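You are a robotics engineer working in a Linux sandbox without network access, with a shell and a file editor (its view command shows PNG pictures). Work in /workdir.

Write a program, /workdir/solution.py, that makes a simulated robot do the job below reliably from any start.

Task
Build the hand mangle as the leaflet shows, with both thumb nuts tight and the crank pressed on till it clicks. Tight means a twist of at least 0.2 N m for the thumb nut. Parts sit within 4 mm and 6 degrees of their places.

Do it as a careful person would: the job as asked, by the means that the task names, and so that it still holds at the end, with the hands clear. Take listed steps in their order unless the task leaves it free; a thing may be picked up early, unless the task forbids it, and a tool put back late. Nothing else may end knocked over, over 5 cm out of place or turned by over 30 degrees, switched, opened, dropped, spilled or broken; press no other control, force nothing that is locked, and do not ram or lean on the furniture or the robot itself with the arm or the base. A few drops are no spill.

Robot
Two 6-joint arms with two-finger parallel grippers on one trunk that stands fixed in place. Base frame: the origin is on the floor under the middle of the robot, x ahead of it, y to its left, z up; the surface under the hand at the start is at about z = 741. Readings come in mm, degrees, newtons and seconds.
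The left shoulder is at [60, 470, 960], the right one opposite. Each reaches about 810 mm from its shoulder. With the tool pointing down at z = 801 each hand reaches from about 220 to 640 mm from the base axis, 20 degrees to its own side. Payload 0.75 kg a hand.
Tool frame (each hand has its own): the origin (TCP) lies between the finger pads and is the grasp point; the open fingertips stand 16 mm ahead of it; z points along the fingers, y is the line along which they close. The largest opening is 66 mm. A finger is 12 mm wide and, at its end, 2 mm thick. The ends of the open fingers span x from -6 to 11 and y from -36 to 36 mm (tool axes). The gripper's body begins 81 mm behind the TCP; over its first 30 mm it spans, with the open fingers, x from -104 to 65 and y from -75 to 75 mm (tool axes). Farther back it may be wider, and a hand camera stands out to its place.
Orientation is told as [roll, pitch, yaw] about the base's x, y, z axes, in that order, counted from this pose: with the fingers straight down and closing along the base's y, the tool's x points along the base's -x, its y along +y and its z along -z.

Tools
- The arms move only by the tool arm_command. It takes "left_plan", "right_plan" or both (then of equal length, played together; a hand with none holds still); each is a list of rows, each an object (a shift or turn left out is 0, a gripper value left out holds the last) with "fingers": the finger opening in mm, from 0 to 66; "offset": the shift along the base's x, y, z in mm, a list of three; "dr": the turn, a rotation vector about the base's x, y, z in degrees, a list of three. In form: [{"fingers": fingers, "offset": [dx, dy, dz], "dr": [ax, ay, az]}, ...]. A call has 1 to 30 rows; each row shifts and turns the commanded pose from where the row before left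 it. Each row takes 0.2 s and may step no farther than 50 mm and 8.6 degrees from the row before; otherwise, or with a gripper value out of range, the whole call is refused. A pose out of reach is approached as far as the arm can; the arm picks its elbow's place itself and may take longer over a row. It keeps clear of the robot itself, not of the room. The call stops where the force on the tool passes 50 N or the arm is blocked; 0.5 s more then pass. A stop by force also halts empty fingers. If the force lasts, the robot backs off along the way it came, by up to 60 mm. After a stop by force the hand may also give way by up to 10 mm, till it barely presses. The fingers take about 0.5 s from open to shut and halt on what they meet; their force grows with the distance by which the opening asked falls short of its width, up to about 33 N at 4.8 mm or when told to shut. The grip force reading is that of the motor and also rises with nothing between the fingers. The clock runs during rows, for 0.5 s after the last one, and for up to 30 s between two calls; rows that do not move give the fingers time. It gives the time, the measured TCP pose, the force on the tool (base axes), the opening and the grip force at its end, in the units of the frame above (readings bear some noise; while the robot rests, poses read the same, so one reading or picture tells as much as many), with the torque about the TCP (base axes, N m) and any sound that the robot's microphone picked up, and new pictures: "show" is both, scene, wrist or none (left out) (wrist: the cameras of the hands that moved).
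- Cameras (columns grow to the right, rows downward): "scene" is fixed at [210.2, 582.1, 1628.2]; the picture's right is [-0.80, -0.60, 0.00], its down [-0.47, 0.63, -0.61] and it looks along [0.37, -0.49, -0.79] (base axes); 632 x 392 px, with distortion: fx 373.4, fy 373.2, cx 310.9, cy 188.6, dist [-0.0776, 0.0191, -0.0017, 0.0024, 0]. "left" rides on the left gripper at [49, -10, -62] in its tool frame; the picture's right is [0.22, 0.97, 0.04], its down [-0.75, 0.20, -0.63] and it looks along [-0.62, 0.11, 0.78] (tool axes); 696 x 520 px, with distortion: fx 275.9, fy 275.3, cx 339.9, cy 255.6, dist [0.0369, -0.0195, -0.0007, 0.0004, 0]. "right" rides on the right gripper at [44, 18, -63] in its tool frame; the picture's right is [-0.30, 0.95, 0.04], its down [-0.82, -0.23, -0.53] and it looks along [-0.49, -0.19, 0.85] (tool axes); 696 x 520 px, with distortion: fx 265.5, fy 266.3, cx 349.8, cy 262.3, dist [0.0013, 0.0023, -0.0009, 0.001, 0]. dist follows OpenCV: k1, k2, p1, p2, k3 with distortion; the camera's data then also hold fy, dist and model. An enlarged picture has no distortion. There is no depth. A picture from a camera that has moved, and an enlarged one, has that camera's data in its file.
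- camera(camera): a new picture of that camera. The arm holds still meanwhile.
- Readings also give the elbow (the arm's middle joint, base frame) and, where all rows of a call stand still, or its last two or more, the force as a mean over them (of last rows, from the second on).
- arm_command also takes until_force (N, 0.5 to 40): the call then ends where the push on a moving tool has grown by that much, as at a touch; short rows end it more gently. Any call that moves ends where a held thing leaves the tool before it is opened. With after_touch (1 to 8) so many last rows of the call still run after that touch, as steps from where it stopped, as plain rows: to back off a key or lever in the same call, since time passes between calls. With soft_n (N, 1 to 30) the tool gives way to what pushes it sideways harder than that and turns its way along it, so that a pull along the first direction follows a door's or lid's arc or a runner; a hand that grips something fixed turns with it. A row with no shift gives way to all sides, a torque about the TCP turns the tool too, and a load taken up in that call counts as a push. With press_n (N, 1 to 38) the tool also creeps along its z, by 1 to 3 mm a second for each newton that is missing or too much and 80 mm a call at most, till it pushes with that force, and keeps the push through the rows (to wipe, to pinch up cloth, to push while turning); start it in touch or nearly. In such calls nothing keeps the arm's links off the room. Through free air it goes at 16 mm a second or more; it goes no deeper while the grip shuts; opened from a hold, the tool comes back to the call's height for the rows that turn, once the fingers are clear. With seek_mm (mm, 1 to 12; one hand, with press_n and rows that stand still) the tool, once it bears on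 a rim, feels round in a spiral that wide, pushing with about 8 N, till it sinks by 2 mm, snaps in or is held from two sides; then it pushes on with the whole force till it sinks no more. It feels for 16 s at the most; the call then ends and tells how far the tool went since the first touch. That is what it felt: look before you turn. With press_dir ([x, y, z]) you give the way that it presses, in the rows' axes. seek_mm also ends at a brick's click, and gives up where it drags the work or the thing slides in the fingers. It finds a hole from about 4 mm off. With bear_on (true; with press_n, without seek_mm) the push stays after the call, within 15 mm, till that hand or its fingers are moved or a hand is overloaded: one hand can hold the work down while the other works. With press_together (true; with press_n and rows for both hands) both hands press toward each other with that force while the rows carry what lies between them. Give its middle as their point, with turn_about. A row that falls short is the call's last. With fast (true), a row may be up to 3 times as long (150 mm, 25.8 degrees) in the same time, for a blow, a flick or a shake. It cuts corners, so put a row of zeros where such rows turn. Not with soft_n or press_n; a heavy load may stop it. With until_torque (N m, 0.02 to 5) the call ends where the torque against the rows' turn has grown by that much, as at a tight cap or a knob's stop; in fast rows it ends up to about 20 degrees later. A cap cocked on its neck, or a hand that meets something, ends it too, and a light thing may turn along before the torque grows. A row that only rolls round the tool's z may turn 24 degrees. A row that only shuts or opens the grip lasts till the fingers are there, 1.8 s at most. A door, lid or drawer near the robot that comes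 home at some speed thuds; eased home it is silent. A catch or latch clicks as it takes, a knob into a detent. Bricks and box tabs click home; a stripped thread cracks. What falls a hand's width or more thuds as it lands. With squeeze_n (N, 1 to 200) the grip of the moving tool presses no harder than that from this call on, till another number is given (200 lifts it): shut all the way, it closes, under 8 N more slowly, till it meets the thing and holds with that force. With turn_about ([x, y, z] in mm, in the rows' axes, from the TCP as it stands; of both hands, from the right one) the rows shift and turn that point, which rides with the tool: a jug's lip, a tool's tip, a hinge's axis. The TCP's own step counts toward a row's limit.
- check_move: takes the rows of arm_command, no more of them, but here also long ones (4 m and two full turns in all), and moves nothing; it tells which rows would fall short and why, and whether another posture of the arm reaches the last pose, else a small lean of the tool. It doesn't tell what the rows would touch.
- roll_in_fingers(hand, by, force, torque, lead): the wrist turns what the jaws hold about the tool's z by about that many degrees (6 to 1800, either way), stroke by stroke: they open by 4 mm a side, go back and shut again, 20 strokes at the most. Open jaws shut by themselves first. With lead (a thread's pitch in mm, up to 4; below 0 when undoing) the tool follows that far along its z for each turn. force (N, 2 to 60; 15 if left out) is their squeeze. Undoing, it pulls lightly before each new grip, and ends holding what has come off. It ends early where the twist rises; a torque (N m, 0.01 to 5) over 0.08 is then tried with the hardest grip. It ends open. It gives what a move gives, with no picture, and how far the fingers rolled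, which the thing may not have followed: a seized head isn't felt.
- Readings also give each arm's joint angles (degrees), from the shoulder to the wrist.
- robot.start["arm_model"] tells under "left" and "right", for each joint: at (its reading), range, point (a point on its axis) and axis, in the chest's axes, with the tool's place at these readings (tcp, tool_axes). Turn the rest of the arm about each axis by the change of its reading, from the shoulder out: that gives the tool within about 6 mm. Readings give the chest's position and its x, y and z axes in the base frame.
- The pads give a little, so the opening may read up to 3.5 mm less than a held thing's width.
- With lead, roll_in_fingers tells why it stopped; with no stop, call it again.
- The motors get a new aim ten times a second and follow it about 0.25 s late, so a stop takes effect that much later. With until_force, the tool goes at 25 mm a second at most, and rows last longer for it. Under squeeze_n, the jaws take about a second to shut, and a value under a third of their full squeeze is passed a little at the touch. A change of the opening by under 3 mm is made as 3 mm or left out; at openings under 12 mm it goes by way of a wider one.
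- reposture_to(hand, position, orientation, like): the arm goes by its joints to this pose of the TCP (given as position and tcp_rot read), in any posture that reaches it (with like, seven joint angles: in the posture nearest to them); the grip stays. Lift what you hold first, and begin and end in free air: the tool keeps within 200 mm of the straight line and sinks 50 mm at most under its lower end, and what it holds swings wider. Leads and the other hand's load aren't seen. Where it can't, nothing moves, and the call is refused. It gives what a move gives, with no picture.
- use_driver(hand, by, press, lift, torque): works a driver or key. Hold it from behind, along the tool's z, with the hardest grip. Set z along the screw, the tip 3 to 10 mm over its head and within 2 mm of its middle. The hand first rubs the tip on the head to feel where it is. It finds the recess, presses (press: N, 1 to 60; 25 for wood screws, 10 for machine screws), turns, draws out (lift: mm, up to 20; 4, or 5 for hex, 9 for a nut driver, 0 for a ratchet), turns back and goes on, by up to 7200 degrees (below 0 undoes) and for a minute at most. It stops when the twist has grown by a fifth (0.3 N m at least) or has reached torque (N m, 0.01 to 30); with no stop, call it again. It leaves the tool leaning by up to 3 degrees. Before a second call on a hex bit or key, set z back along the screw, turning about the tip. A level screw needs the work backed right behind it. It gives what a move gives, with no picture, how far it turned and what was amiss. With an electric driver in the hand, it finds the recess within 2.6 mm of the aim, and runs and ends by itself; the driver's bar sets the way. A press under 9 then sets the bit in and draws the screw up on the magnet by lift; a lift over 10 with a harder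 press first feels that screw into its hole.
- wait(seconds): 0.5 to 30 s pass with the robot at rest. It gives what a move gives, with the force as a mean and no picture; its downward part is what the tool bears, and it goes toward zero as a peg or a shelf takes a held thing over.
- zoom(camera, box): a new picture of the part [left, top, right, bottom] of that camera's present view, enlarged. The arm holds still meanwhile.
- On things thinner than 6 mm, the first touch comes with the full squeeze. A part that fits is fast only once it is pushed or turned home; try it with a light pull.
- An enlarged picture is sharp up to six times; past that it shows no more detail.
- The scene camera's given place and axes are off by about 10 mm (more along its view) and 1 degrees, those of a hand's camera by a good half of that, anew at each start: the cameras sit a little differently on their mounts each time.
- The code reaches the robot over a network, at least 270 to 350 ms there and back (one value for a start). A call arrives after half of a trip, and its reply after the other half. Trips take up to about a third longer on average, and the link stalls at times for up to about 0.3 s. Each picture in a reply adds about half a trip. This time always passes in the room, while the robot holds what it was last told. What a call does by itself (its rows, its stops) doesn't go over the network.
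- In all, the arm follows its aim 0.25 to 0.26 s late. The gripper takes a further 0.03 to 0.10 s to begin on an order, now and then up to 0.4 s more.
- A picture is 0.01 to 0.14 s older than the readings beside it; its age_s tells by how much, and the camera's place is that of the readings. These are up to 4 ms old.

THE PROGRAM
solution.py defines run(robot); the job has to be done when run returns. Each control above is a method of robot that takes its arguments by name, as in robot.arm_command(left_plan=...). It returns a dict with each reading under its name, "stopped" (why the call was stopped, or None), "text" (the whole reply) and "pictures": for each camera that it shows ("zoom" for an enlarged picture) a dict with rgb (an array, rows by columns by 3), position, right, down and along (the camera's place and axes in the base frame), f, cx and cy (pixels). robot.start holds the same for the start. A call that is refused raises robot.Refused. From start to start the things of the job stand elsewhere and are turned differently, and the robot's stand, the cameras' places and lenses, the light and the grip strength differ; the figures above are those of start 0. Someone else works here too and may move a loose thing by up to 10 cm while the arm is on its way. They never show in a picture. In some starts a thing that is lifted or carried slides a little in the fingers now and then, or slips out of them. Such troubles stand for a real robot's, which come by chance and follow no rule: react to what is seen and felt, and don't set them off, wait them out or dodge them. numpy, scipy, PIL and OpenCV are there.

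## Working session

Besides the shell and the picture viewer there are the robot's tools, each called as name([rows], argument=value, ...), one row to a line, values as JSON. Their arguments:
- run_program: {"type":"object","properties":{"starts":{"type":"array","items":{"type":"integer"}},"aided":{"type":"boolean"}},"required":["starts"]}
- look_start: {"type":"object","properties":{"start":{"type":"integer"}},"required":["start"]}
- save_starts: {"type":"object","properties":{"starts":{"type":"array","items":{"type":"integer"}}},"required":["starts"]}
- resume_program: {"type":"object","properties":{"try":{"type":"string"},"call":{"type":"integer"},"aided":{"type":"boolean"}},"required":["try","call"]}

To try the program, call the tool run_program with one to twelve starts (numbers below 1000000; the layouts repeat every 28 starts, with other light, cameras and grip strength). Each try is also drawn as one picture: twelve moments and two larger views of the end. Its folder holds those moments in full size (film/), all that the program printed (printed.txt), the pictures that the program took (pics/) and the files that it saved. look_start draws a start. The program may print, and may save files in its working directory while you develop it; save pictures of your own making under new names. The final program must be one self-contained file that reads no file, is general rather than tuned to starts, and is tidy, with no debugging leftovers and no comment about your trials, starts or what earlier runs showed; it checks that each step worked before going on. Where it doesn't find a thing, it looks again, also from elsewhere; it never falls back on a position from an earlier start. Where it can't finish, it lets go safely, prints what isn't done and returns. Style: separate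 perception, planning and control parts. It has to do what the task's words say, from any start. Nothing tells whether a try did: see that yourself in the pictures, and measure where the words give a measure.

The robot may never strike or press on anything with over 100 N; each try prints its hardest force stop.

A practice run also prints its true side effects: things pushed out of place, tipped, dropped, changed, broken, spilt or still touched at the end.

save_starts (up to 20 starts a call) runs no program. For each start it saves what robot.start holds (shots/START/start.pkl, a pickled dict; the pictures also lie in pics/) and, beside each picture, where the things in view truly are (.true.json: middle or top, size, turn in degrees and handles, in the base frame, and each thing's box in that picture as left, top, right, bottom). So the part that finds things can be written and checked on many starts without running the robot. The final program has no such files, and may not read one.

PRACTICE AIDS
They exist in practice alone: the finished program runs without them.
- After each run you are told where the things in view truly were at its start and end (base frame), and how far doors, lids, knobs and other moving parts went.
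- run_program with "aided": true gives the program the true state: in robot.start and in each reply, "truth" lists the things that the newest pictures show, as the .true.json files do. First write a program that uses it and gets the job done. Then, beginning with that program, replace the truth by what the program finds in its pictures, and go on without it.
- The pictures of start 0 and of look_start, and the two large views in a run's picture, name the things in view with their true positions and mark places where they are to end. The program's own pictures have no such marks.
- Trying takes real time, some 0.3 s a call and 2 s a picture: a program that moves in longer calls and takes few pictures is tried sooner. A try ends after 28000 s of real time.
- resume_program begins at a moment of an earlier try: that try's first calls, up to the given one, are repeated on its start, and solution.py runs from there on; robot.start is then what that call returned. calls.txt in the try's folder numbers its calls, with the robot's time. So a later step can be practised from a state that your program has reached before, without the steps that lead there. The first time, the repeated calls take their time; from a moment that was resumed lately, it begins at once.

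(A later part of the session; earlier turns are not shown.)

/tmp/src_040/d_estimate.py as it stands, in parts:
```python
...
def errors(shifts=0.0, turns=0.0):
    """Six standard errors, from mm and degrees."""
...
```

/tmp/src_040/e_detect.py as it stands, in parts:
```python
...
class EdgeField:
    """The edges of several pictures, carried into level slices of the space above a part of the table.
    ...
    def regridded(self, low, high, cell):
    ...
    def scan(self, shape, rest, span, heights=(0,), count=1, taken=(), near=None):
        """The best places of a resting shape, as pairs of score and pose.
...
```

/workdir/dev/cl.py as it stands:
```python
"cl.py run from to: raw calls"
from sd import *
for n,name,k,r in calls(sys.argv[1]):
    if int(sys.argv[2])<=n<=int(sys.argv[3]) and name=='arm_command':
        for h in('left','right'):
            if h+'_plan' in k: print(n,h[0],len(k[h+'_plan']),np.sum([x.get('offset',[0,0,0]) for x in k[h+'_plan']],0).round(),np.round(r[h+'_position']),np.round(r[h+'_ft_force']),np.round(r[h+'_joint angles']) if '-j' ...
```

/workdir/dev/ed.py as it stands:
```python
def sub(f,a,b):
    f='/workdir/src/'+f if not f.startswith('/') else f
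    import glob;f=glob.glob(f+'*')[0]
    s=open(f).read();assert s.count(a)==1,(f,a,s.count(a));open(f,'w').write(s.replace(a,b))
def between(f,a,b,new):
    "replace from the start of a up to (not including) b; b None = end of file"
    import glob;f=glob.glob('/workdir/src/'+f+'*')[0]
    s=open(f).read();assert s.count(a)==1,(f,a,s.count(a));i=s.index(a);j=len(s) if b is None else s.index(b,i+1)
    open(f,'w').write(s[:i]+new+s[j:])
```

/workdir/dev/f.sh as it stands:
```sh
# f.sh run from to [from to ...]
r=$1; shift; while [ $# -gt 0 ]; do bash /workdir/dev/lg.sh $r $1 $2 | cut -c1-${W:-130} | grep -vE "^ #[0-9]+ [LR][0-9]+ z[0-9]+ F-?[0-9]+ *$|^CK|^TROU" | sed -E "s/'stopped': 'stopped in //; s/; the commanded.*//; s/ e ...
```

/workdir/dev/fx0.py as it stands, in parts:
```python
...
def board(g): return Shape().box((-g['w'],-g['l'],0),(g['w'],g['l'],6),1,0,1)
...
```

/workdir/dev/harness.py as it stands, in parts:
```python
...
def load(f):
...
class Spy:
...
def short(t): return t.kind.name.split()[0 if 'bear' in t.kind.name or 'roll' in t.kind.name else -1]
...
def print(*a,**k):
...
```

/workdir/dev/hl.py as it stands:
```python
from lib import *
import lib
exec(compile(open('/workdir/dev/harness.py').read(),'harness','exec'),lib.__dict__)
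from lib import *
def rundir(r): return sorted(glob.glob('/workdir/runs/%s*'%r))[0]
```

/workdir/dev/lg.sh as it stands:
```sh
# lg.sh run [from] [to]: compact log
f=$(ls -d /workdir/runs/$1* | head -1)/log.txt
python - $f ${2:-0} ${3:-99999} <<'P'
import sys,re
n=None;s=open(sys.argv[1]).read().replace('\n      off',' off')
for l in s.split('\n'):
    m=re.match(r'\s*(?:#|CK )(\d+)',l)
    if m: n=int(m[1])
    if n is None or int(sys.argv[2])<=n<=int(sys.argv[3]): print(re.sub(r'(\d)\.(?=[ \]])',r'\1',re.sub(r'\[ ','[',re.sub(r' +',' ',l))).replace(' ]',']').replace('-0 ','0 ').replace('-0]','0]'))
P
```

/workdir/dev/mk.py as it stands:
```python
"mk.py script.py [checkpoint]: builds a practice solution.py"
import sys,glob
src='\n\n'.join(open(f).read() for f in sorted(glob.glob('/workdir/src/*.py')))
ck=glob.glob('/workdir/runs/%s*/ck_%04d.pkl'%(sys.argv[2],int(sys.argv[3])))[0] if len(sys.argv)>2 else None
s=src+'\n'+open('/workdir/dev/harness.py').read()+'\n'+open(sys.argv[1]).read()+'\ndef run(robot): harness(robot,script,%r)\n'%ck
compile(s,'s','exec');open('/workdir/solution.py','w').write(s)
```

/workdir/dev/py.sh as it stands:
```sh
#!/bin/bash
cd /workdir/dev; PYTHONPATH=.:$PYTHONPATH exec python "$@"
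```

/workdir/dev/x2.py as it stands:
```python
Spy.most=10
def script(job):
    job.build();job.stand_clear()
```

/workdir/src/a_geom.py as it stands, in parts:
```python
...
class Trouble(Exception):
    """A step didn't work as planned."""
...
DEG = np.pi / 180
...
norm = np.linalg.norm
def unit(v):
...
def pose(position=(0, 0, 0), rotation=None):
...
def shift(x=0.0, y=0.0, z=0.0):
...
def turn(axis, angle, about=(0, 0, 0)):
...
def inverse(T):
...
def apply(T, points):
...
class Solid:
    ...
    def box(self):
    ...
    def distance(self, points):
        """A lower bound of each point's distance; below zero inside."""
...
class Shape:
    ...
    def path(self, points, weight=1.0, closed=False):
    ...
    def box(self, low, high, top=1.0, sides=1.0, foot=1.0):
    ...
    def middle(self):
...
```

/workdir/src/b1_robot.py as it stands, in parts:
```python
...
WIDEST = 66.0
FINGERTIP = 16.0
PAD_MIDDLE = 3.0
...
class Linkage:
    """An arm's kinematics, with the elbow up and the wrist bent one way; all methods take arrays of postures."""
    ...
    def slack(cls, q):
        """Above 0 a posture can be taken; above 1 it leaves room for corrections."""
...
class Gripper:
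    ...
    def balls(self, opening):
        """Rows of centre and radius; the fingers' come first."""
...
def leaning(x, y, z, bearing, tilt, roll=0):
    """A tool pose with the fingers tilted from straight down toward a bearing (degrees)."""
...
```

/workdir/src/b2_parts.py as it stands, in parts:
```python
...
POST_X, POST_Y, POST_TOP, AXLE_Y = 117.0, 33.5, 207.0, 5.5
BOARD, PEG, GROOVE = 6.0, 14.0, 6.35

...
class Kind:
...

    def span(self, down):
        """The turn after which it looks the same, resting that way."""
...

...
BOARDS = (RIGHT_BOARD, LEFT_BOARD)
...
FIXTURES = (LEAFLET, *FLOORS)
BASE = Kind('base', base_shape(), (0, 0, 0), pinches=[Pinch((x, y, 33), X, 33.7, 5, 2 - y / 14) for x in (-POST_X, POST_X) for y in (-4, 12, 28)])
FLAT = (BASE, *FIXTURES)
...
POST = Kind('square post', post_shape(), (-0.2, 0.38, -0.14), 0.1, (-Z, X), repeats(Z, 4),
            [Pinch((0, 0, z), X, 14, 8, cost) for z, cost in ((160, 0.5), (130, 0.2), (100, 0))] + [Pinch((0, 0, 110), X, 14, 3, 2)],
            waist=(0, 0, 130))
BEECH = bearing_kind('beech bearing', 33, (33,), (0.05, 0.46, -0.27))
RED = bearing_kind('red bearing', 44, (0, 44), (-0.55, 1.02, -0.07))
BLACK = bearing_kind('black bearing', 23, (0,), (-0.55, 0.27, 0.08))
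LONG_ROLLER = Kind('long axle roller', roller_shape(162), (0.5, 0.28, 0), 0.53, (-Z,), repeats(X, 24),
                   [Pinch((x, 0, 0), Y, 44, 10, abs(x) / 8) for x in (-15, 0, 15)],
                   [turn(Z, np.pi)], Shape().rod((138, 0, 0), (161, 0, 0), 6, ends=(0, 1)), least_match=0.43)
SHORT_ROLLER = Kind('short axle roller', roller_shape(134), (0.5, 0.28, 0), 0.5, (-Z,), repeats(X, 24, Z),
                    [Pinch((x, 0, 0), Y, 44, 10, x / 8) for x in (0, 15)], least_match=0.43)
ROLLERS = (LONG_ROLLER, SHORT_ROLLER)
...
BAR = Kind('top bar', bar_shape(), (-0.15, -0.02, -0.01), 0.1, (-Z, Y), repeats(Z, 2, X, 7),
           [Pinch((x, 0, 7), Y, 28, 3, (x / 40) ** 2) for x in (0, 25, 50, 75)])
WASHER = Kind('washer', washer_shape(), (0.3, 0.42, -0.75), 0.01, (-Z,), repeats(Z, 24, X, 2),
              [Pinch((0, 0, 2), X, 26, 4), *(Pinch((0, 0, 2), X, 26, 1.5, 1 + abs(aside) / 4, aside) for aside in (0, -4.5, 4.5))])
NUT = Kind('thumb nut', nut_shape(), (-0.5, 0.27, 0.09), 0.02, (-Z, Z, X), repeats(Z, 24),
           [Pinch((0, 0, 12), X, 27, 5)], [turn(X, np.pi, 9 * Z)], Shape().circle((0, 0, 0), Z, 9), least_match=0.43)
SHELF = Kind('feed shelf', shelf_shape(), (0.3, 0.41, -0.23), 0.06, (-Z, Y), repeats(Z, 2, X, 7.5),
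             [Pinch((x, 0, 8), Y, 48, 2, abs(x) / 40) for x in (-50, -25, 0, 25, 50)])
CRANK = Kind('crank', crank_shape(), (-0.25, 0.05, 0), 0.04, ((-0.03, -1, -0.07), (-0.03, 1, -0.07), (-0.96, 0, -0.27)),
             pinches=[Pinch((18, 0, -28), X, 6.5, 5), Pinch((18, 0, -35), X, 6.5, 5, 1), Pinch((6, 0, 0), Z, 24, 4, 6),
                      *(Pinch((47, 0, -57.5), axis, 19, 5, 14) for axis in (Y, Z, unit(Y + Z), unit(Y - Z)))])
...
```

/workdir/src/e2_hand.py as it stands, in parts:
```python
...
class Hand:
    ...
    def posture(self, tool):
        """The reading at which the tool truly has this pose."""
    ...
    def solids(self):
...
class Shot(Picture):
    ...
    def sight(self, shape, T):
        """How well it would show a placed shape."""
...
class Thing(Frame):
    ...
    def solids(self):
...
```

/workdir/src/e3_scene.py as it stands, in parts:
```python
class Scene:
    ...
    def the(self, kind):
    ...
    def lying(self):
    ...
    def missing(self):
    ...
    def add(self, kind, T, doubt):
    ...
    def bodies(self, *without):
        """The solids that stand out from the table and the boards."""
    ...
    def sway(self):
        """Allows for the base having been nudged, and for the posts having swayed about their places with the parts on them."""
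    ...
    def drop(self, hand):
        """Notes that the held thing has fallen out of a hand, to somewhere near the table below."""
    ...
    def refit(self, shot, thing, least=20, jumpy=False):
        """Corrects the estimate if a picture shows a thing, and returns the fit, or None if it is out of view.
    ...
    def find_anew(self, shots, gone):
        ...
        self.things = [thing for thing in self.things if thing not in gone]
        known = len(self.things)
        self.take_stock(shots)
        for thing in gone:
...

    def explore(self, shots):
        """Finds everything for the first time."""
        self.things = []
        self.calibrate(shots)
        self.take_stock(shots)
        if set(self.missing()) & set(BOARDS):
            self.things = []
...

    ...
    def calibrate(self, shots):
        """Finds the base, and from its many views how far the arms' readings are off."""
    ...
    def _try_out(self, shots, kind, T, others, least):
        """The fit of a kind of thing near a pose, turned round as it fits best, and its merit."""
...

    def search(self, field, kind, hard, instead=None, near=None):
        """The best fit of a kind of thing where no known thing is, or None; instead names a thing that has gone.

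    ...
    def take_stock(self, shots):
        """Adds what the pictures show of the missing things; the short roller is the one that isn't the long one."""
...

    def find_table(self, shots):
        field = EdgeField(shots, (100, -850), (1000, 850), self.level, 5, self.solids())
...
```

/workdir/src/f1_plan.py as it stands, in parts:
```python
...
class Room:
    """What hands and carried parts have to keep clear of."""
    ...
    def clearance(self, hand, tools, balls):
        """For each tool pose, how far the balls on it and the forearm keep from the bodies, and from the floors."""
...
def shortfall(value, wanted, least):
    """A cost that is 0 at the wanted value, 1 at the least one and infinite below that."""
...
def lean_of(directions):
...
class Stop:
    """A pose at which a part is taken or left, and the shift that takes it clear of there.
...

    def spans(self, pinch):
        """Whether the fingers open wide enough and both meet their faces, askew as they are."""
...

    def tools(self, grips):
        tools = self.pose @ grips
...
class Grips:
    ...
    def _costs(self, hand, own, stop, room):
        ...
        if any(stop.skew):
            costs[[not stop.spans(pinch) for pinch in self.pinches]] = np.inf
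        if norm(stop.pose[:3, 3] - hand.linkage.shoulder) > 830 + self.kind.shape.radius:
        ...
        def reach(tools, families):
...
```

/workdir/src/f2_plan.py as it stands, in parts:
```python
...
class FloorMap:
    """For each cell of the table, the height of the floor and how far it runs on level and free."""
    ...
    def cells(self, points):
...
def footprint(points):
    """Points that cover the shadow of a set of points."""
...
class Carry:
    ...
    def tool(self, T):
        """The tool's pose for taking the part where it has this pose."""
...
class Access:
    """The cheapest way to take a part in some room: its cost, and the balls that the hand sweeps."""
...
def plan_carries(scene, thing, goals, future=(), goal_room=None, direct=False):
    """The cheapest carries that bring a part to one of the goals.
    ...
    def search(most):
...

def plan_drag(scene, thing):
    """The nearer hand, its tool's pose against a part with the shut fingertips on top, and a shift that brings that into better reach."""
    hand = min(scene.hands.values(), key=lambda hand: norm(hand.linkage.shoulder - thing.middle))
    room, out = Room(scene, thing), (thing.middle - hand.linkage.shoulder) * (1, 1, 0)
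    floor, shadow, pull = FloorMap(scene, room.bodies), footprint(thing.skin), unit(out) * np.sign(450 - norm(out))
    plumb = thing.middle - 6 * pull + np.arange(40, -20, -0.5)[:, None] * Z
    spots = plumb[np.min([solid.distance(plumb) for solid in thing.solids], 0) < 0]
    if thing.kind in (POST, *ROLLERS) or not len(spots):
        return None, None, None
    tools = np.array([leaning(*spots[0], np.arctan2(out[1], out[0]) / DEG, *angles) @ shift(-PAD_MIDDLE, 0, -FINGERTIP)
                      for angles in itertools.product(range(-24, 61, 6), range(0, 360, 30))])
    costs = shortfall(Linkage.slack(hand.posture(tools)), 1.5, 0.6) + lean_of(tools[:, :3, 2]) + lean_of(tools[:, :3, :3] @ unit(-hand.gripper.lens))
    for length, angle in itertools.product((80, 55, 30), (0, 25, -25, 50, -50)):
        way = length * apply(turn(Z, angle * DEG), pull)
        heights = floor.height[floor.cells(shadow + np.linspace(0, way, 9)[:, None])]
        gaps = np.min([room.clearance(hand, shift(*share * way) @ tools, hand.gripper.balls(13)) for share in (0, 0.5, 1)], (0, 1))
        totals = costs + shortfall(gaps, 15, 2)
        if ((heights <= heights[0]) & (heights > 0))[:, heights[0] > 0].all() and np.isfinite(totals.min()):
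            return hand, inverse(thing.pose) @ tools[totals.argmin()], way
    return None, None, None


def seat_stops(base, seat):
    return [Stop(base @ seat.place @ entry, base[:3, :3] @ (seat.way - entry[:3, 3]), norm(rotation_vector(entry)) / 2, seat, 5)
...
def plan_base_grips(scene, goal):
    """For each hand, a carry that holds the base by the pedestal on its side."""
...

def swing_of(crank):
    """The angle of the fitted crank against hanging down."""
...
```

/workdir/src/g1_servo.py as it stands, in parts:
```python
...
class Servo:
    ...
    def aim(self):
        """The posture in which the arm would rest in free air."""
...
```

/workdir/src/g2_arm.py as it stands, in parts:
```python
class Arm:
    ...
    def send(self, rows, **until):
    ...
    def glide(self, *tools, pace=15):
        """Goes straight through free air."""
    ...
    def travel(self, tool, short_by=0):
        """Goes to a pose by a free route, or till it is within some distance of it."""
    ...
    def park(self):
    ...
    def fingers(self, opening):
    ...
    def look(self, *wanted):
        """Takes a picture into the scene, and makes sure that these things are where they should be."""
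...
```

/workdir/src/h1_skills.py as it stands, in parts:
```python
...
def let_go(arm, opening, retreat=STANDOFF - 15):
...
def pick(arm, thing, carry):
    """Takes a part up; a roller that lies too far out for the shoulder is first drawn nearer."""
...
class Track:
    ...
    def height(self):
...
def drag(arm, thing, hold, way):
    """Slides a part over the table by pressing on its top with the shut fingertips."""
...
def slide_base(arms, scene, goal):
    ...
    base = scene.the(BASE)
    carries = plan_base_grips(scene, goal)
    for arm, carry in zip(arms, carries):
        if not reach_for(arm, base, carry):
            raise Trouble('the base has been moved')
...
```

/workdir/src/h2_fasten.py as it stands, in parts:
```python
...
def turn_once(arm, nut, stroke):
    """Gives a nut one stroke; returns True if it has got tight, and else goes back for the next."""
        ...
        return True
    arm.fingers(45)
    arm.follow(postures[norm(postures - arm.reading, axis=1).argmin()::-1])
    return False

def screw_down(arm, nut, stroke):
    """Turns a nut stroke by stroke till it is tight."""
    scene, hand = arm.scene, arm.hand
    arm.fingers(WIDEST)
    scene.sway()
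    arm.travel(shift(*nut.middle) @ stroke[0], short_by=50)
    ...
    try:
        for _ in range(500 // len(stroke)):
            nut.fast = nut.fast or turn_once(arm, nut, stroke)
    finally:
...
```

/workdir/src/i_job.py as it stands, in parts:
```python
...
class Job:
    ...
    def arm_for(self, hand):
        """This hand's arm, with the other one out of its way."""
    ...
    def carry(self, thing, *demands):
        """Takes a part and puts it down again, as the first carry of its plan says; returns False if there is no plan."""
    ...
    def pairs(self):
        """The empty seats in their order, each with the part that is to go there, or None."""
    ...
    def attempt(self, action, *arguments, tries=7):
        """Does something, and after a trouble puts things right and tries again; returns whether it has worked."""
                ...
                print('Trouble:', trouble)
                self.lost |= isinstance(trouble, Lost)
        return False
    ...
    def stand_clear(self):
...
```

```bash
cd /workdir/dev; cp -r ../src ../src_bak_0345; cat > /tmp/e.py <<'E'
import sys;sys.path.insert(0,'/workdir/dev')
from ed import *
sub('b2',"(-0.03, 1, -0.07), (-0.96, 0, -0.27)),","(-0.03, 1, -0.07), (-0.96, 0, -0.27), -X),")
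between('f1',"    def spans(self, pinch):","    def tools(self, grips):",'''    def risk(self, pinch):
        """What it costs that the fingers may not open wide enough, or not both meet their faces, askew as they are."""
        yaw, tilt = np.abs(self.skew)
        spans = pinch.width / np.cos(yaw) + 12 * np.tan(yaw) + 24 * tilt < WIDEST - 9
        return 12 * shortfall(2 * pinch.run - pinch.width * np.tan(yaw), 12, 7) if spans else np.inf

''')
sub('f1',"            costs[[not stop.spans(pinch) for pinch in self.pinches]] = np.inf","            costs += [[stop.risk(pinch)] for pinch in self.pinches]")
between('f2',"def plan_drag(scene, thing):","def seat_stops",'''def plan_drag(scene, thing):
    """The nearer hand, its tool's pose against a part with the shut fingertips on top, and a shift that brings that into better reach."""
    hand = min(scene.hands.values(), key=lambda hand: norm(hand.linkage.shoulder - thing.middle))
    room, out = Room(scene, thing), (thing.middle - hand.linkage.shoulder) * (1, 1, 0)
    floor, shadow, pull = FloorMap(scene, room.bodies), footprint(thing.skin), unit(out) * np.sign(450 - norm(out))
    leans = np.array([leaning(0, 0, 0, np.arctan2(out[1], out[0]) / DEG + aside, *angles) @ shift(-PAD_MIDDLE, 0, -FINGERTIP)
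                      for aside, *angles in itertools.product((0, -12, 12), range(-24, 61, 4), range(0, 360, 30))])
    spots = [] if thing.kind in (POST, *ROLLERS) else [thing.middle + ahead * pull for ahead in (-6, 0.4 * thing.kind.shape.radius)]
    for spot, length, angle in itertools.product(spots, (80, 55, 30), (0, 25, -25, 50, -50)):
        plumb, way = spot + np.arange(40, -20, -0.5)[:, None] * Z, length * apply(turn(Z, angle * DEG), pull)
        inside = plumb[np.min([solid.distance(plumb) for solid in thing.solids], 0) < 0]
        heights = floor.height[floor.cells(shadow + np.linspace(0, way, 9)[:, None])]
        if len(inside) and ((heights <= heights[0]) & (heights > 0))[:, heights[0] > 0].all():
            tools = shift(*inside[0]) @ leans
            gaps = np.min([room.clearance(hand, shift(*share * way) @ tools, hand.gripper.balls(13)) for share in (0, 0.5, 1)], (0, 1))
            costs = (shortfall(Linkage.slack(hand.posture(tools)), 1.5, 0.6) + shortfall(gaps, 15, 2)
                     + lean_of(tools[:, :3, 2]) + lean_of(tools[:, :3, :3] @ unit(-hand.gripper.lens)))
            if np.isfinite(costs.min()):
                return hand, inverse(thing.pose) @ tools[costs.argmin()], way
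    return None, None, None


''')
sub('h1',"    carries = plan_base_grips(scene, goal)\n","    carries = plan_base_grips(scene, goal)\n    arms[1].park()\n")
sub('h2',"""        arm.fingers(45)
        arm.park()
""","""        let_go(arm, 45, 45)
        arm.park()
""")
sub('i_job',"self.lost |= isinstance(trouble, Lost)","self.lost |= isinstance(trouble, Lost) or number == 3")
E
python /tmp/e.py; sed -i 's/Spy.most=10/Spy.most=22/' x2.py
cat > /tmp/a.py <<'E'
from hl import *
import time
job=load(rundir('055_start35')+'/ck_0273.pkl');S=job.scene
t=[t for t in S.lying() if t.kind is BEECH][0]
print(Access(S,t,Room(S,*S.lying())).cost)
t0=time.time();h,hold,way=plan_drag(S,t);T=t.pose@hold;print(T,way,h.posture(T)/DEG,time.time()-t0)
seat=[s for s,p in job.pairs() if p is t][0]
for c in plan_carries(S,t,seat_stops(S.the(BASE).pose,seat)): print(c.pinch.point,np.array(c.source.skew)/DEG,c.goal[:3,3])
for n in (36,56):
    S,shots,*a=load(rundir('055_start39')+'/survey_%04d.pkl'%n)
    lib.log=lambda *a:None
    if n==36: S.explore(shots)
    else: S.take_stock(shots)
    print([k.name for k in S.missing()])
E
./py.sh /tmp/a.py
```

```text
15.549527100578285
[[   0.5    0.6    0.7  745.1]
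 [   0.7   -0.7    0.2 -270.2]
 [   0.6    0.3   -0.7  788.8]
 [   0.     0.     0.     1. ]] [-76.8 -22.6   0. ] [ 16.9  63.1  48.1  -0.3  24.6 153. ] 1.079902172088623
(0, 7, 23) [ 20. -22.] [ 391.  -183.9  753.1]
(0, -36, 23) [0. 0.] [456.1 -54.7 791.6]
[]
[]
```

```bash
cd /workdir/dev; cat > x7.py <<'E'
Spy.most=6
def script(job):
    job.lost=False;S=job.scene
    for seat in job.steps[2]: job.attempt(job.fill,seat)
    for kind in (SHELF,BLACK,CRANK,NUT):
        t=[t for t in S.lying() if t.kind is kind][0]
        def f():
            h,hold,way=plan_drag(S,t);a=t.middle
            if h:
                drag(job.arm_for(h),t,hold,way);print(kind.name,way,t.middle-a,t.tilt/DEG)
        job.attempt(f,tries=1)
    job.stand_clear()
E
python mk.py x7.py 055_start35 273
```

```text
(no output)
```

resume_program(try="055_start35", call=273, aided=true)

```text
start 35: the program ran to its end; ended at 698 s after 86 calls; force stops 0; side effects: none; picture: runs/056_start35/film.png
truly, at the start (base frame, mm): mangle base middle [533.0, 42.0, 796.0], turned -103.0 degrees; drip pan middle [611.0, 295.0, 764.0], turned 173.0 degrees; feed shelf middle [390.0, 194.0, 755.0], turned 21.0 degrees; top bar middle [542.0, 371.0, 761.0], turned -1.0 degrees; long axle roller middle [539.0, 434.0, 776.0], turned -94.0 degrees; short axle roller middle [546.0, 508.0, 776.0], turned -94.0 degrees; square post middle [592.0, -183.0, 851.0], turned 4.0 degrees; beech bearing middle [340.0, -40.0, 764.0], turned -43.0 degrees; red bearing middle [530.0, -216.0, 776.0], turned -92.0 degrees; black bearing middle [635.0, -79.0, 759.0], turned -24.0 degrees; pressure spring middle [470.0, -278.0, 768.0], turned -21.0 degrees; thick washer middle [402.0,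 -288.0, 764.0], turned -90.0 degrees; square post middle [614.0, -249.0, 851.0], turned 1.0 degrees; beech bearing middle [768.0, -255.0, 764.0], turned 90.0 degrees; red bearing middle [335.0, -333.0, 776.0], turned 94.0 degrees; black bearing middle [399.0, -459.0, 759.0], turned 111.0 degrees
truly, at the end (base frame, mm): mangle base middle [454.0, 69.0, 796.0], turned -107.0 degrees; drip pan middle [460.0, 67.0, 770.0], turned 73.0 degrees; feed shelf middle [334.0, 93.0, 755.0], turned -86.0 degrees; top bar middle [542.0, 371.0, 761.0], turned -1.0 degrees; long axle roller middle [539.0, 434.0, 776.0], turned -94.0 degrees; short axle roller middle [546.0, 508.0, 776.0], turned -94.0 degrees; square post middle [520.0, 171.0, 857.0], turned -17.0 degrees; beech bearing middle [507.0, 175.0, 809.0], turned -107.0 degrees; red bearing middle [530.0, -216.0, 776.0], turned -92.0 degrees; black bearing middle [635.0, -79.0, 759.0], turned -24.0 degrees; pressure spring middle [470.0, -278.0, 768.0], turned -21.0 degrees; thick washer middle [402.0, -288.0, 764.0], turned -90.0 degrees; square post middle [451.0, -52.0, 857.0], turned -17.0 degrees; beech bearing middle [437.0, -48.0, 809.0], turned -107.0 degrees; red bearing middle [335.0, -333.0, 776.0], turned 94.0 degrees; black bearing middle [482.0, -458.0, 759.0], turned 111.0 degrees
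feed shelf [ -9.6 -79.4   0. ] [ -0.2 -77.1  -0.7] 0.7437394876004142
black bearing [80.   1.9  0. ] [82.5  1.5  0.3] 0.9673680283662129
thumb nut [80.   1.7  0. ] [83.1  0.3  0.3] 0.821681540374042
["a long axle roller isn't in its place", "a red bearing isn't in its place", "a red bearing isn't in its place"]
calls 359 time 697.5 cpu 15 MB 160
```

```bash
cd /workdir/runs; grep -h "^T " 04[1-9]*/printed.txt 05*/printed.txt | grep -E "left the tool|slipped" | sed -E 's/^T [0-9]+ //; s/.* ([a-z_>]+)$/\1/' | sort | uniq -c | sort -rn; echo; grep -h "^T " 05[3-5]*/printed.txt | grep -vE "left the tool|slipped" | sed -E 's/^T [0-9]+ //' | cut -c1-130 | sort | uniq -c | sort -rn | head -40; grep -n "\.fast" ../src/*.py | cut -c1-140
```

```text
      9 pick>glide>push
      8 make_room>slide_base>push_together
      5 put>bring_over>travel
      1 tighten>screw_down>turn_once>fingers
      1 pick>reach_for>travel
      1 make_room>lay_out>pick>glide>push

     11 no hand can bring the beech bearing to its place clear_way
      7 no hand can bring the square post to its place clear_way
      5 the left arm finds no free route make_room>slide_base>reach_for>travel>plan_route
      5 the crank doesn't click on put>press_on
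      3 there is no room to put the drip pan down free_hands>lay_aside>plan_aside
      3 the square post sticks pick
      3 the right camera doesn't show the thumb nut in its place tighten>screw_down>look
      3 stopped in row 4 (right hand): the arm was blocked (hand on something outside); the comman put>press_on>press
      3 no hand gets a useful hold of the drip pan 
      2 the right camera doesn't show the red bearing in its place pick>reach_for>close_in>look
      2 the beech bearing has moved in the fingers put>lower>watch
      2 no hand gets a useful hold of the washer 
      1 there is no room to put the drip pan down stand_clear>free_hands>lay_aside>plan_aside
      1 the top bar has moved in the fingers put>lower>watch
      1 the square post doesn't go into its place put
      1 the short axle roller doesn't go into its place put
      1 the right camera doesn't show the square post in its place pick>reach_for>close_in>look
      1 the right camera doesn't show the feed shelf in its place make_room>lay_out>pick>reach_for>close_in>look
      1 the right camera doesn't show the drip pan in its place pick>reach_for>close_in>look
      1 the right camera doesn't show the crank in its place pick>reach_for>close_in>look
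      1 the right camera doesn't show the beech bearing in its place pick>reach_for>close_in>look
      1 the pressure spring has moved in the fingers put>lower>line_up>watch
      1 the left camera doesn't show the black bearing in its place pick>reach_for>close_in>look
      1 the fingers close to 17 mm on the beech bearing pick>grip
      1 the fingers close to 0 mm on the beech bearing pick>grip
      1 the fingers are held up on their way round the square post pick>reach_for>close_in
      1 the fingers are held up on their way round the crank pick>reach_for>close_in
      1 the fingers are held up on their way round the black bearing pick>reach_for>close_in
      1 the drip pan doesn't sit in its place put>check_seat
      1 the crank isn't to be seen 
      1 the crank has moved in the fingers put>press_on>lower>watch
      1 stopped in row 6 (right hand): the force on the tool passed its limit at 50 N (the reading tighten>screw_down>park>travel
      1 stopped in row 5 (left hand): the force on the tool passed its limit at 50 N (the readings put>lower>line_up>run_up
      1 stopped in row 4 (left hand): the force on the tool passed its limit at 56 N (the readings put>bring_over>travel
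      1 stopped in row 1 (left hand): the force on the tool passed its limit at 50 N (the readings make_room>lay_out>pick>grip>fingers
../src/e2_hand.py:121:        self.fast = self.missed = False
../src/h1_skills.py:171:        return self.thing.fast or (max(self.height(), gaps.max() - 1.5) < self.spare + grace and norm(self.offset())
../src/h1_skills.py:306:        crank.fast, pushed = True, track.height()
../src/h1_skills.py:317:    let_go(arm, *((opening + 6, 110) if track.thing.fast else (opening,)))
../src/h1_skills.py:344:        if not arm.hand.emptied and not thing.fast:
../src/h1_skills.py:349:    if track.seat and not thing.fast:
../src/h2_fasten.py:48:            nut.fast = nut.fast or turn_once(arm, nut, stroke)
../src/h2_fasten.py:52:    if not nut.fast:
../src/i_job.py:207:            elif part.kind is NUT and not part.fast:
```

```bash
cd /workdir/runs; grep -E "^T .*(left the tool|slipped).*(bring_over|reach_for|turn_once)" 0*/printed.txt | cut -c1-70; echo; grep -cE "^T .*(left the tool|slipped)" 04[1-9]*/printed.txt 05*/printed.txt | sed 's/\/printed.txt//; s/_start/:/' | tr '\n' ' '
```

```text
041_start4/printed.txt:T 280 stopped in row 9 (right hand): the held t
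041_start7/printed.txt:T 1097 stopped in row 10 (right hand): the held
051_start10/printed.txt:T 891 stopped in row 1 (right hand): the held 
051_start9/printed.txt:T 202 stopped in row 5 (left hand): the held th
052_start15/printed.txt:T 303 stopped in row 5 (left hand): the held t
052_start15/printed.txt:T 468 stopped in row 4 (right hand): the held 
055_start37/printed.txt:T 205 stopped in row 4 (left hand): the held t

041:0:0 041:1:1 041:13:1 041:3:0 041:4:3 041:5:0 041:7:1 042:3:0 042:4:3 042:6:0 042:8:0 043:8:0 044:8:0 045:7:0 046:8:0 047:8:0 048:8:0 049:8:0 050:8:0 051:10:1 051:11:0 051:12:0 051:9:1 052:14:2 052:15:2 052:16:1 052:17:0 053:18:0 053:19:1 053:42:0 053:44:0 054:28:0 054:29:0 054:30:0 054:31:0 054:70:0 054:72:0 055:30:0 055:32:0 055:33:1 055:34:1 055:35:0 055:36:1 055:37:3 055:38:0 055:39:1 055:40:0 055:41:0 055:72:1 056:35:0 
```

```bash
cd /workdir/dev; for a in "041_start4 280" "051_start9 202" "052_start15 303" "052_start15 468" "055_start37 205" "051_start10 891"; do set -- $a; echo == $a; grep -E "^PUT|^SURVEY|^TROUBLE" ../runs/$1/log.txt | grep -B1 -A2 "^TROUBLE $2 " | cut -c1-210 | sed 's/array//g; s/; the comm.*//'; python cl.py $1 $(($2-2)) $2 | cut -c1-90; done; grep -c . ../runs/055_start37/printed.txt; W=150 bash f.sh 055_start37 198 207
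```

```text
== 041_start4 280
PUT beech right pinch (0, 7, 23) skew [0. 0.] lean 38/37 from [ 757.1 -387.4  770.3] to [300. -84. 740.] table t554
TROUBLE 280 Lost('stopped in row 9 (right hand): the held thing left the tool
SURVEY gone [] new [('beech', ([ 733.7, -346.8,  770.6]), 93)] missing []
TROUBLE 328 Trouble('the fingers close to 32 mm on the beech bearing') pick>grip
278 r 4 [ 1.  1. 49.] [ 737. -405.  792.] [ 6.  1. -5.]  
280 r 30 [-367.  175.  131.] [ 663. -341.  845.] [-5. -0. -1.]  
== 051_start9 202
PUT beech left pinch (0, -36, 23) skew [0. 0.] lean 30/30 from [ 267.8 -127.4  777.1] to [426.8  82.1 787.4] seat t402
TROUBLE 202 Lost('stopped in row 5 (left hand): the held thing left the tool
SURVEY gone [('beech', ([ 271. , -110.8,  759.1]))] new [('beech', ([ 295.8, -116.7,  755.9]), 91)] missing []
SURVEY gone [('beech', ([ 295.8, -116.7,  756. ]))] new [('beech', ([ 296.7, -117.3,  756.4]), 89)] missing []
200 l 4 [ 0. -3. 52.] [260. -87. 808.] [ 1. -2. -5.]  
202 l 28 [ 73. 137. 283.] [274. -85. 921.] [-1. -0.  0.]  
== 052_start15 303
PUT long left pinch (0, 0, 0) skew [0. 0.] lean 6/16 from [419.9 388.2 813.5] to [413.8 -39.2 825.3] seat t575
TROUBLE 303 Lost('stopped in row 5 (left hand): the held thing left the tool
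SURVEY gone [('long', ([433.8, 329.5, 770. ]))] new [('long', ([394.2, 380.6, 773.4]), 1)] missing []
SURVEY gone [('long', ([394.3, 380.8, 773.4]))] new [('long', ([394.1, 381.8, 774.3]), 0)] missing []
301 l 5 [12. -2. 53.] [412. 389. 821.] [  0.   0. -11.]  
303 l 20 [ -40. -417.  155.] [438. 339. 960.] [ 3. -1.  2.]  
== 052_start15 468
PUT red right pinch (0, -36, 34) skew [0. 0.] lean 29/30 from [ 496.4 -588.2  780.2] to [ 477.9 -141.4  825.3] seat t920
TROUBLE 468 Lost('stopped in row 4 (right hand): the held thing left the tool
SURVEY gone [('red', ([ 503.2, -560.2,  769.8]))] new [('red', ([ 472. , -599.3,  768.5]), 0)] missing []
SURVEY gone [('red', ([ 471.9, -599.3,  768.6]))] new [('red', ([ 470.9, -598.8,  768.9]), 0)] missing []
466 r 4 [ 3. -0. 41.] [ 453. -594.  818.] [ 1.  0. -6.]  
468 r 30 [ 15. 284. 281.] [ 475. -568.  864.] [ 1. -1.  0.]  
== 055_start37 205
PUT beech left pinch (0, -36, 23) skew [0. 0.] lean 37/37 from [ 288.6 -123.5  777.1] to [428.1  80.7 787.9] seat t402
TROUBLE 205 Lost('stopped in row 4 (left hand): the held thing left the tool
SURVEY gone [('beech', ([274.7, -83.5, 759.3]))] new [('beech', ([306.5, -53.7, 757.8]), 91)] missing []
SURVEY gone [('beech', ([306.4, -53.7, 758. ]))] new [('beech', ([306.4, -53.5, 756.8]), 89)] missing []
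203 l 4 [ 1. -4. 53.] [280. -82. 807.] [ 1. -3. -6.]  
205 l 29 [ 36. 137. 283.] [271. -56. 887.] [ 0. -1.  1.]  
== 051_start10 891
PUT nut right pinch (0, 0, 12) skew [0. 0.] lean 5/7 from [ 308.3 -248.3  773.3] to [ 456.  -106.6  938.2] seat t1273
TROUBLE 891 Lost('stopped in row 1 (right hand): the held thing left the tool
PUT crank right pinch (18, 0, -35) skew [0. 0.] lean 21/55 from [ 640.3 -397.2  784.6] to [ 426.8 -139.3  818.1] seat t1813
TROUBLE 1062 Trouble("the crank doesn't hang down") hang
889 r 1 [0 0 0] [ 466. -126.  948.] [4. 5. 2.]  
890 r 1 [0 0 0] [ 466. -126.  948.] [ 0.  1. -0.]  
891 r 20 [-196. -377.  131.] [ 273. -501. 1087.] [5. 0. 2.]  
5
 #198 base 81/390 | beech 88/280 d0.9,0.6 | pan 95/325
 #199 L4 z795 F2 off 0.9,1.5,-1.1
 #200 base 60/334 | beech 86/406 | pan 90/250
 #201 L5 z773 F2 off 0.1,-0.4,0.4
 #202 L1 z773 F4 w29.1 
 #203 L4 z807 F-6 off 0.4,-1.7,1.0
 #204 base 78/449 | beech* 87/384 d0.9,0.6 | pan 88/131
PUT beech left pinch (0, -36, 23) skew [0 0] lean 37/37 from [288.6 -123.5 777.1] to [428.1 80.7 787.9] seat t402
 #205 L29 z887 F1 {row 4 (left hand): the held thing left the tool
 #206 L1 z886 F0 w14.1 
 #207 L6 z935 F-3 off 0.2,1.3,2.0
```

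```bash
cd /workdir/runs; for f in 03*/log.txt 04[0-9]*/log.txt 05*/log.txt; do awk -v f=$f '/^PICK|^SLIDE/{n++;k=$2; if($1=="SLIDE")k="base"} /^TROUBLE.*(left the tool|slipped)/{printf "%s:%d:%s  ", substr(f,1,index(f,"/")-1), n, k}' $f; done | sed 's/_start/\//g'; echo
```

```text
041/1:16:long  041/13:17:black  041/4:2:base  041/4:3:base  041/4:8:beech  041/7:29:crank  042/4:2:base  042/4:3:base  042/4:24:washer  051/10:28:nut  051/9:8:beech  052/14:3:base  052/14:4:base  052/15:11:long  052/15:15:red  052/16:5:base  053/19:11:long  055/33:4:pan  055/34:9:beech  055/36:3:shelf  055/37:8:beech  055/37:17:short  055/37:29:crank  055/39:2:base  055/72:16:long  
```

```bash
cd /workdir/dev; cat fake.py | cut -c1-240; ls ../shots | tr '\n' ' '; ls
```

```text
"offline smoke test with an ideal robot and blank pictures"
from hl import *
import st
class Fake:
    Refused=ValueError
    def __init__(s,start):
        s.start=start;s.T={h:tool_reading(start,h) for h in('left','right')};s.w={h:66 for h in s.T};s.t=0;s.M={h:inverse(s.T[h])@camera_reading(start['pictures'][h]) for h in s.T}
    def cur(s,h):
        a=[a for a in s.job.arms.values() if a.hand.name==h][0];return a.hand.linkage.tool(a.servo.aim)
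    def arm_command(s,**k):
        r=dict(stopped='torque' if 'until_torque' in k else None,text='',heard='snap');s.t+=1+.2*max(len(v) for a,v in k.items() if 'plan' in a);r['time_s']=s.t
        for h in s.T:
            for row in k.get(h+'_plan',[]):
                if 'fingers' in row: s.w[h]=row['fingers'] or s.width
            T=s.cur(h);r.update({h+'_position':T[:3,3],h+'_tcp_rot':Rotation.from_matrix(T[:3,:3]@DOWNWARD).as_euler('xyz',degrees=True),h+'_gripper_width':s.w[h],h+'_ft_force':[0,0,0],h+'_torque':[0,0,1]})
        return r
    def camera(s,camera):
        C=s.cur(camera)@s.M[camera];return dict(pictures={camera:dict(s.start['pictures'][camera],position=C[:3,3],right=C[:3,0],down=C[:3,1],along=C[:3,2])})
def fake_job(k):
    os.makedirs('/tmp/fake',exist_ok=True);S=st.undump(f'/workdir/dev/scene_{k}.pkl');os.chdir('/tmp/fake')
    for t in S.things: t.holder=None;t.fast=False;t.lift=30 if t.kind is POST else 15
    F=Fake(survey_data(k)['start']);job=Job(Spy(F));job.scene=S;job.arms={};job.arms.update({h:Arm(Spy.one,S,h,job.arms.values()) for h in S.hands.values()});F.job=job;job.lost=False
    for a in job.arms.values(): a.reading=a.hand.posture(a.home);a.hand.follow(a.reading);a.servo.restart(a.reading);a.hand.pinch=None
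    return job
Scene.observe=lambda *a:[]
@patch(None,'grip')
def _(old,arm,t,c): Spy.one.robot.width=c.pinch.width;old(arm,t,c)
@patch(None,'screw_down')
def _(old,*a): Spy.one.robot.width=27;old(*a)
@patch(Job,'attempt')
def _(old,job,action,*a,**k):
    try: action(*a)
    except Trouble as e:
        th=dict(job.pairs()).get(a[0]) if a else None
        print('  ',e,[f.name for f in traceback.extract_tb(e.__traceback__) if f.name[0] not in '<_'],*((th.pose[:3,3].round(),'held' if th.holder else '') if th else ()))
        if th:
            save(job,'/tmp/fake/fail_%s_%s.pkl'%(job.k,short(th)))
            if th.holder: th.holder.held=None;th.holder=None
            th.parent=job.scene.the(BASE);th.local=a[0].place;th.seat=a[0]
    return True
if __name__=='__main__':
    lib.checkpoint=lambda *a:0
    for k in sys.argv[1:]:
        job=fake_job(int(k));job.k=k;t=time.process_time();job.build();os.system('cp log.txt log%s.txt'%k)
        print(k,'calls',Spy.one.n,'time %d cpu %d'%(Spy.one.t,time.process_time()-t),'picks',open('log.txt').read().count('PICK'),[l.strip() for l in open('log.txt') if 'SLIDE' in l],list(job.undone()),flush=True)
0 1 10 11 12 13 14 15 16 17 18 19 2 3 4 5 6 7 8 9 a.txt
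armfit.py
armlib.py
b.txt
ba0.py
base.pkl
boards.pkl
cal0.py
cal1.py
cal2.py
cal_0.pkl
cal_1.pkl
cal_13.pkl
cal_15.pkl
cal_18.pkl
cal_2.pkl
cal_3.pkl
cal_5.pkl
cal_6.pkl
cal_8.pkl
cl.py
col.py
col2.pkl
cr.py
crank.py
d3.py
det0.py
det1.py
det2.py
det3.py
det_0.pkl
det_1.pkl
det_13.pkl
det_15.pkl
det_18.pkl
det_2.pkl
det_3.pkl
det_5.pkl
det_6.pkl
det_8.pkl
ed.py
f.sh
fake.py
fake2.py
fe0.py
fing0.py
fit2.py
fitbase.py
fitparts.py
fm.py
fm0.py
fm1.py
fm2.py
fp.py
fx0.py
fx1.py
fx2.py
gap.py
hand.py
hand2.py
hand3.py
harness.py
hl.py
jit.py
kp.py
lag.py
layouts.py
lg.sh
lib.py
lk.py
mini.py
mk.py
mk4.sh
mm.py
ms.py
o1.txt
o2.txt
ph.py
pick_survey.py
pl0.py
plot.py
py.sh
rc.py
rc2.py
retable.py
run_survey.py
scene_0.pkl
scene_1.pkl
scene_13.pkl
scene_15.pkl
scene_18.pkl
scene_2.pkl
scene_3.pkl
scene_5.pkl
scene_6.pkl
scene_8.pkl
sd.py
servo_t.py
servo_t2.py
servo_t3.py
servo_t4.py
servo_t5.py
show.py
st.py
st2.py
st3.py
stitch.py
sv.py
sw.py
t1.py
t2.py
t3.py
t4.py
top.py
top2.py
tops.py
tq.py
tr.py
v1.py
why.py
x1.py
x2.py
x3.py
x4.py
x5.py
x7.py
zm.py
```

```bash
cd /workdir/dev; grep -n "search(\|take_stock\|\.downs" ../src/*.py | cut -c1-150; cat > /tmp/e.py <<'E'
import sys;sys.path.insert(0,'/workdir/dev')
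from ed import *
sub('b2','BOARD, PEG, GROOVE = 6.0, 14.0, 6.35','BOARD, PLATE, PEG, GROOVE = 6.0, 12.0, 14.0, 6.35')
sub('b2','''    def span(self, down):''','''    def slants(self):
        """The directions that can point down as it leans on something."""
        for rest, axis in itertools.product(map(self.rest, self.downs), (X, Y)):
            length = np.ptp(apply(rest, self.shape.vertices) @ axis)
            for rise in (-16, 16, -32, 32, -48, 48, -64, 64, -80, 80):
                if abs(rise) < 0.63 * length:
                    yield unit(rise * axis - np.sqrt(length ** 2 - rise ** 2) * Z) @ rest[:3, :3]

    def span(self, down):''')
between('e3','    def search(self, field, kind, hard','    def find_table','''    def search(self, field, kind, effort):
        """The best fit of a kind of thing where no known thing is, or None.

        With an effort of 1 it tries more places and all the ways in which the thing can lie, and is content with less.
        With 2 it also tries how the thing may have fallen onto or against others.
        """
        boards = [thing for thing in self.things if thing.kind in BOARDS]
        shape, others = kind.shape, self.bodies(*(boards if kind in (POST, WASHER) else ()))
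        if kind in BOARDS:
            others = [board.solids[0] for board in boards]
        heights = (0,) if kind in FLAT else (0, BOARD, PEG) if kind is WASHER else (0, BOARD, PLATE) if effort > 1 else (0, BOARD)
        least = 0.15 if kind in FIXTURES else kind.least_match - 0.03 if effort or shape.radius > 60 else 0.62
        best, most = None, 0.0
        for number, down in enumerate([kind.downs[:1], kind.downs, [*kind.downs, *kind.slants()]][effort]):
            aslant = number >= len(kind.downs)
            if aslant and best and most > 1.25:
                break
            tries, taken = 16 if effort and not number else 4, [] if aslant else self._standing_out(others, effort)
            for score, T in field.scan(shape, kind.rest(down), kind.span(down), heights, tries, taken):
                score -= 0.1 * bool(number) + 0.05 * aslant
                if score + 0.8 + 0.4 * bool(kind.mark) > most:
                    fit, merit = self._try_out(field.pictures, kind, T, others, least + 0.08 * aslant)
                    if fit and score + merit > most:
                        best, most = fit, score + merit
        return best

    def _standing_out(self, solids, effort):
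        """The solids on which no thing is looked for."""
        return [solid for solid in solids if effort < 2 or solid.box[1][2] > self.level + PLATE + 4]

    def take_stock(self, shots, efforts):
        """Adds what the pictures show of the missing things; the short roller is the one that isn't the long one."""
        for effort in efforts:
            if not self.missing():
                break
            fine = EdgeField(shots, self.LOW, self.HIGH, self.level, known=self._standing_out(self.bodies(), effort))
            coarse = fine.regridded((100, -800), (1000, 800), 4)
            for kind in self.missing():
                if kind is SHORT_ROLLER and LONG_ROLLER in self.missing():
                    continue
                fit = self.search(coarse if kind.shape.radius > 120 else fine, kind, effort)
                if fit:
                    fixed = kind in FIXTURES
                    doubt = errors((8, 8, 0), (0, 0, 2)) if fixed else errors(2, min(4, 100 / kind.shape.radius))
                    thing = self.add(kind, fit.pose, doubt)
                    for shot in sorted(shots, key=lambda shot: -shot.sight(kind.shape, fit.pose))[:0 if fixed else 5]:
                        self.refit(shot, thing)

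''')
sub('e3','''        known = len(self.things)
        self.take_stock(shots)''','''        known = len(self.things)
        self.take_stock(shots, (0, 0, 2))''')
sub('e3','''        self.calibrate(shots)
        self.take_stock(shots)''','''        self.calibrate(shots)
        self.take_stock(shots, (0, 0, 1))''')
between('h2','''    try:
        for _ in range(500''','def swing','''    try:
        tight = any(turn_once(arm, nut, stroke) for _ in range(500 // len(stroke)))
    finally:
        let_go(arm, 45, 45)
    arm.look(nut)
    if not tight:
        raise Trouble("a thumb nut doesn't get tight")
    nut.fast = True


''')
sub('h2','''    """Turns a nut stroke by stroke till it is tight."""
    scene, hand = arm.scene, arm.hand
    arm.fingers(WIDEST)
    scene.sway()''','''    """Turns a nut stroke by stroke till it is tight."""
    arm.fingers(WIDEST)
    arm.scene.sway()''')
E
python /tmp/e.py
cat > x8.py <<'E'
Spy.most=12
def script(job):
    S=job.scene;job.attempt(lambda:0)
    def dump(t,over,rot=None):
        for _ in range(1):
            cs=plan_carries(S,t,[Stop(shift(z=60)@t.pose,Z)],direct=True)
            arm=job.arm_for(cs[0].hand);pick(arm,t,cs[0])
            arm.travel(shift(*over-t.middle)@arm.hand.tool.pose)
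            arm.send([{'fingers':66}]);arm.servo.carry(0);S.drop(arm.hand);arm.shut=False;job.lost=True;arm.glide(arm.aim@shift(z=-50))
    def one(kind,i=0): return sorted([t for t in S.lying() if t.kind is kind],key=lambda t:t.middle[1])[i]
    B=S.the(BASE).pose
    job.attempt(lambda:dump(one(POST),one(RED).middle+(-40,30,200)),tries=1)
    job.attempt(lambda:dump(one(BLACK),apply(B,(70,-10,80))),tries=1)
    job.attempt(lambda:dump(one(BAR),one(SHORT_ROLLER).middle+(0,18,55)),tries=1)
    job.attempt(lambda:dump(one(SHELF),apply(B,(-150,-50,60))),tries=1)
    job.attempt(lambda:0)
    print([(short(t),t.middle,int(t.tilt/DEG)) for t in S.lying() if t.kind in(POST,BLACK,BAR,SHELF)])
    job.stand_clear()
E
python mk.py x8.py
```

```text
../src/e2_hand.py:136:        return min(angle_between((self.pose @ S)[:3, :3] @ self.kind.downs[0], -Z) for S in self.kind.symmetries)
../src/e3_scene.py:66:        rise = self.level + BOARD * on_board + apply(kind.rest(kind.downs[0]), kind.shape.middle)[2] - middle[2]
../src/e3_scene.py:97:        self.release(hand, shift(*thing.middle[:2], self.level) @ thing.kind.rest(thing.kind.downs[0]))
../src/e3_scene.py:195:        self.take_stock(shots)
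../src/e3_scene.py:205:        self.take_stock(shots)
../src/e3_scene.py:303:    def search(self, field, kind, hard, instead=None, near=None):
../src/e3_scene.py:315:        for number, down in enumerate(kind.downs[:None if hard else 1]):
../src/e3_scene.py:325:    def take_stock(self, shots):
../src/e3_scene.py:335:                fit = self.search(coarse if kind.shape.radius > 120 else fine, kind, hard)
../src/f2_plan.py:44:    for number, down in enumerate(kind.downs[1:] if kind is POST else kind.downs[:1 if thing.tilt < 0.7 else None]):
../src/f2_plan.py:133:    def search(most):
../src/f2_plan.py:144:    cost, path = search(1)
../src/f2_plan.py:149:        cost, path = search(4)
```

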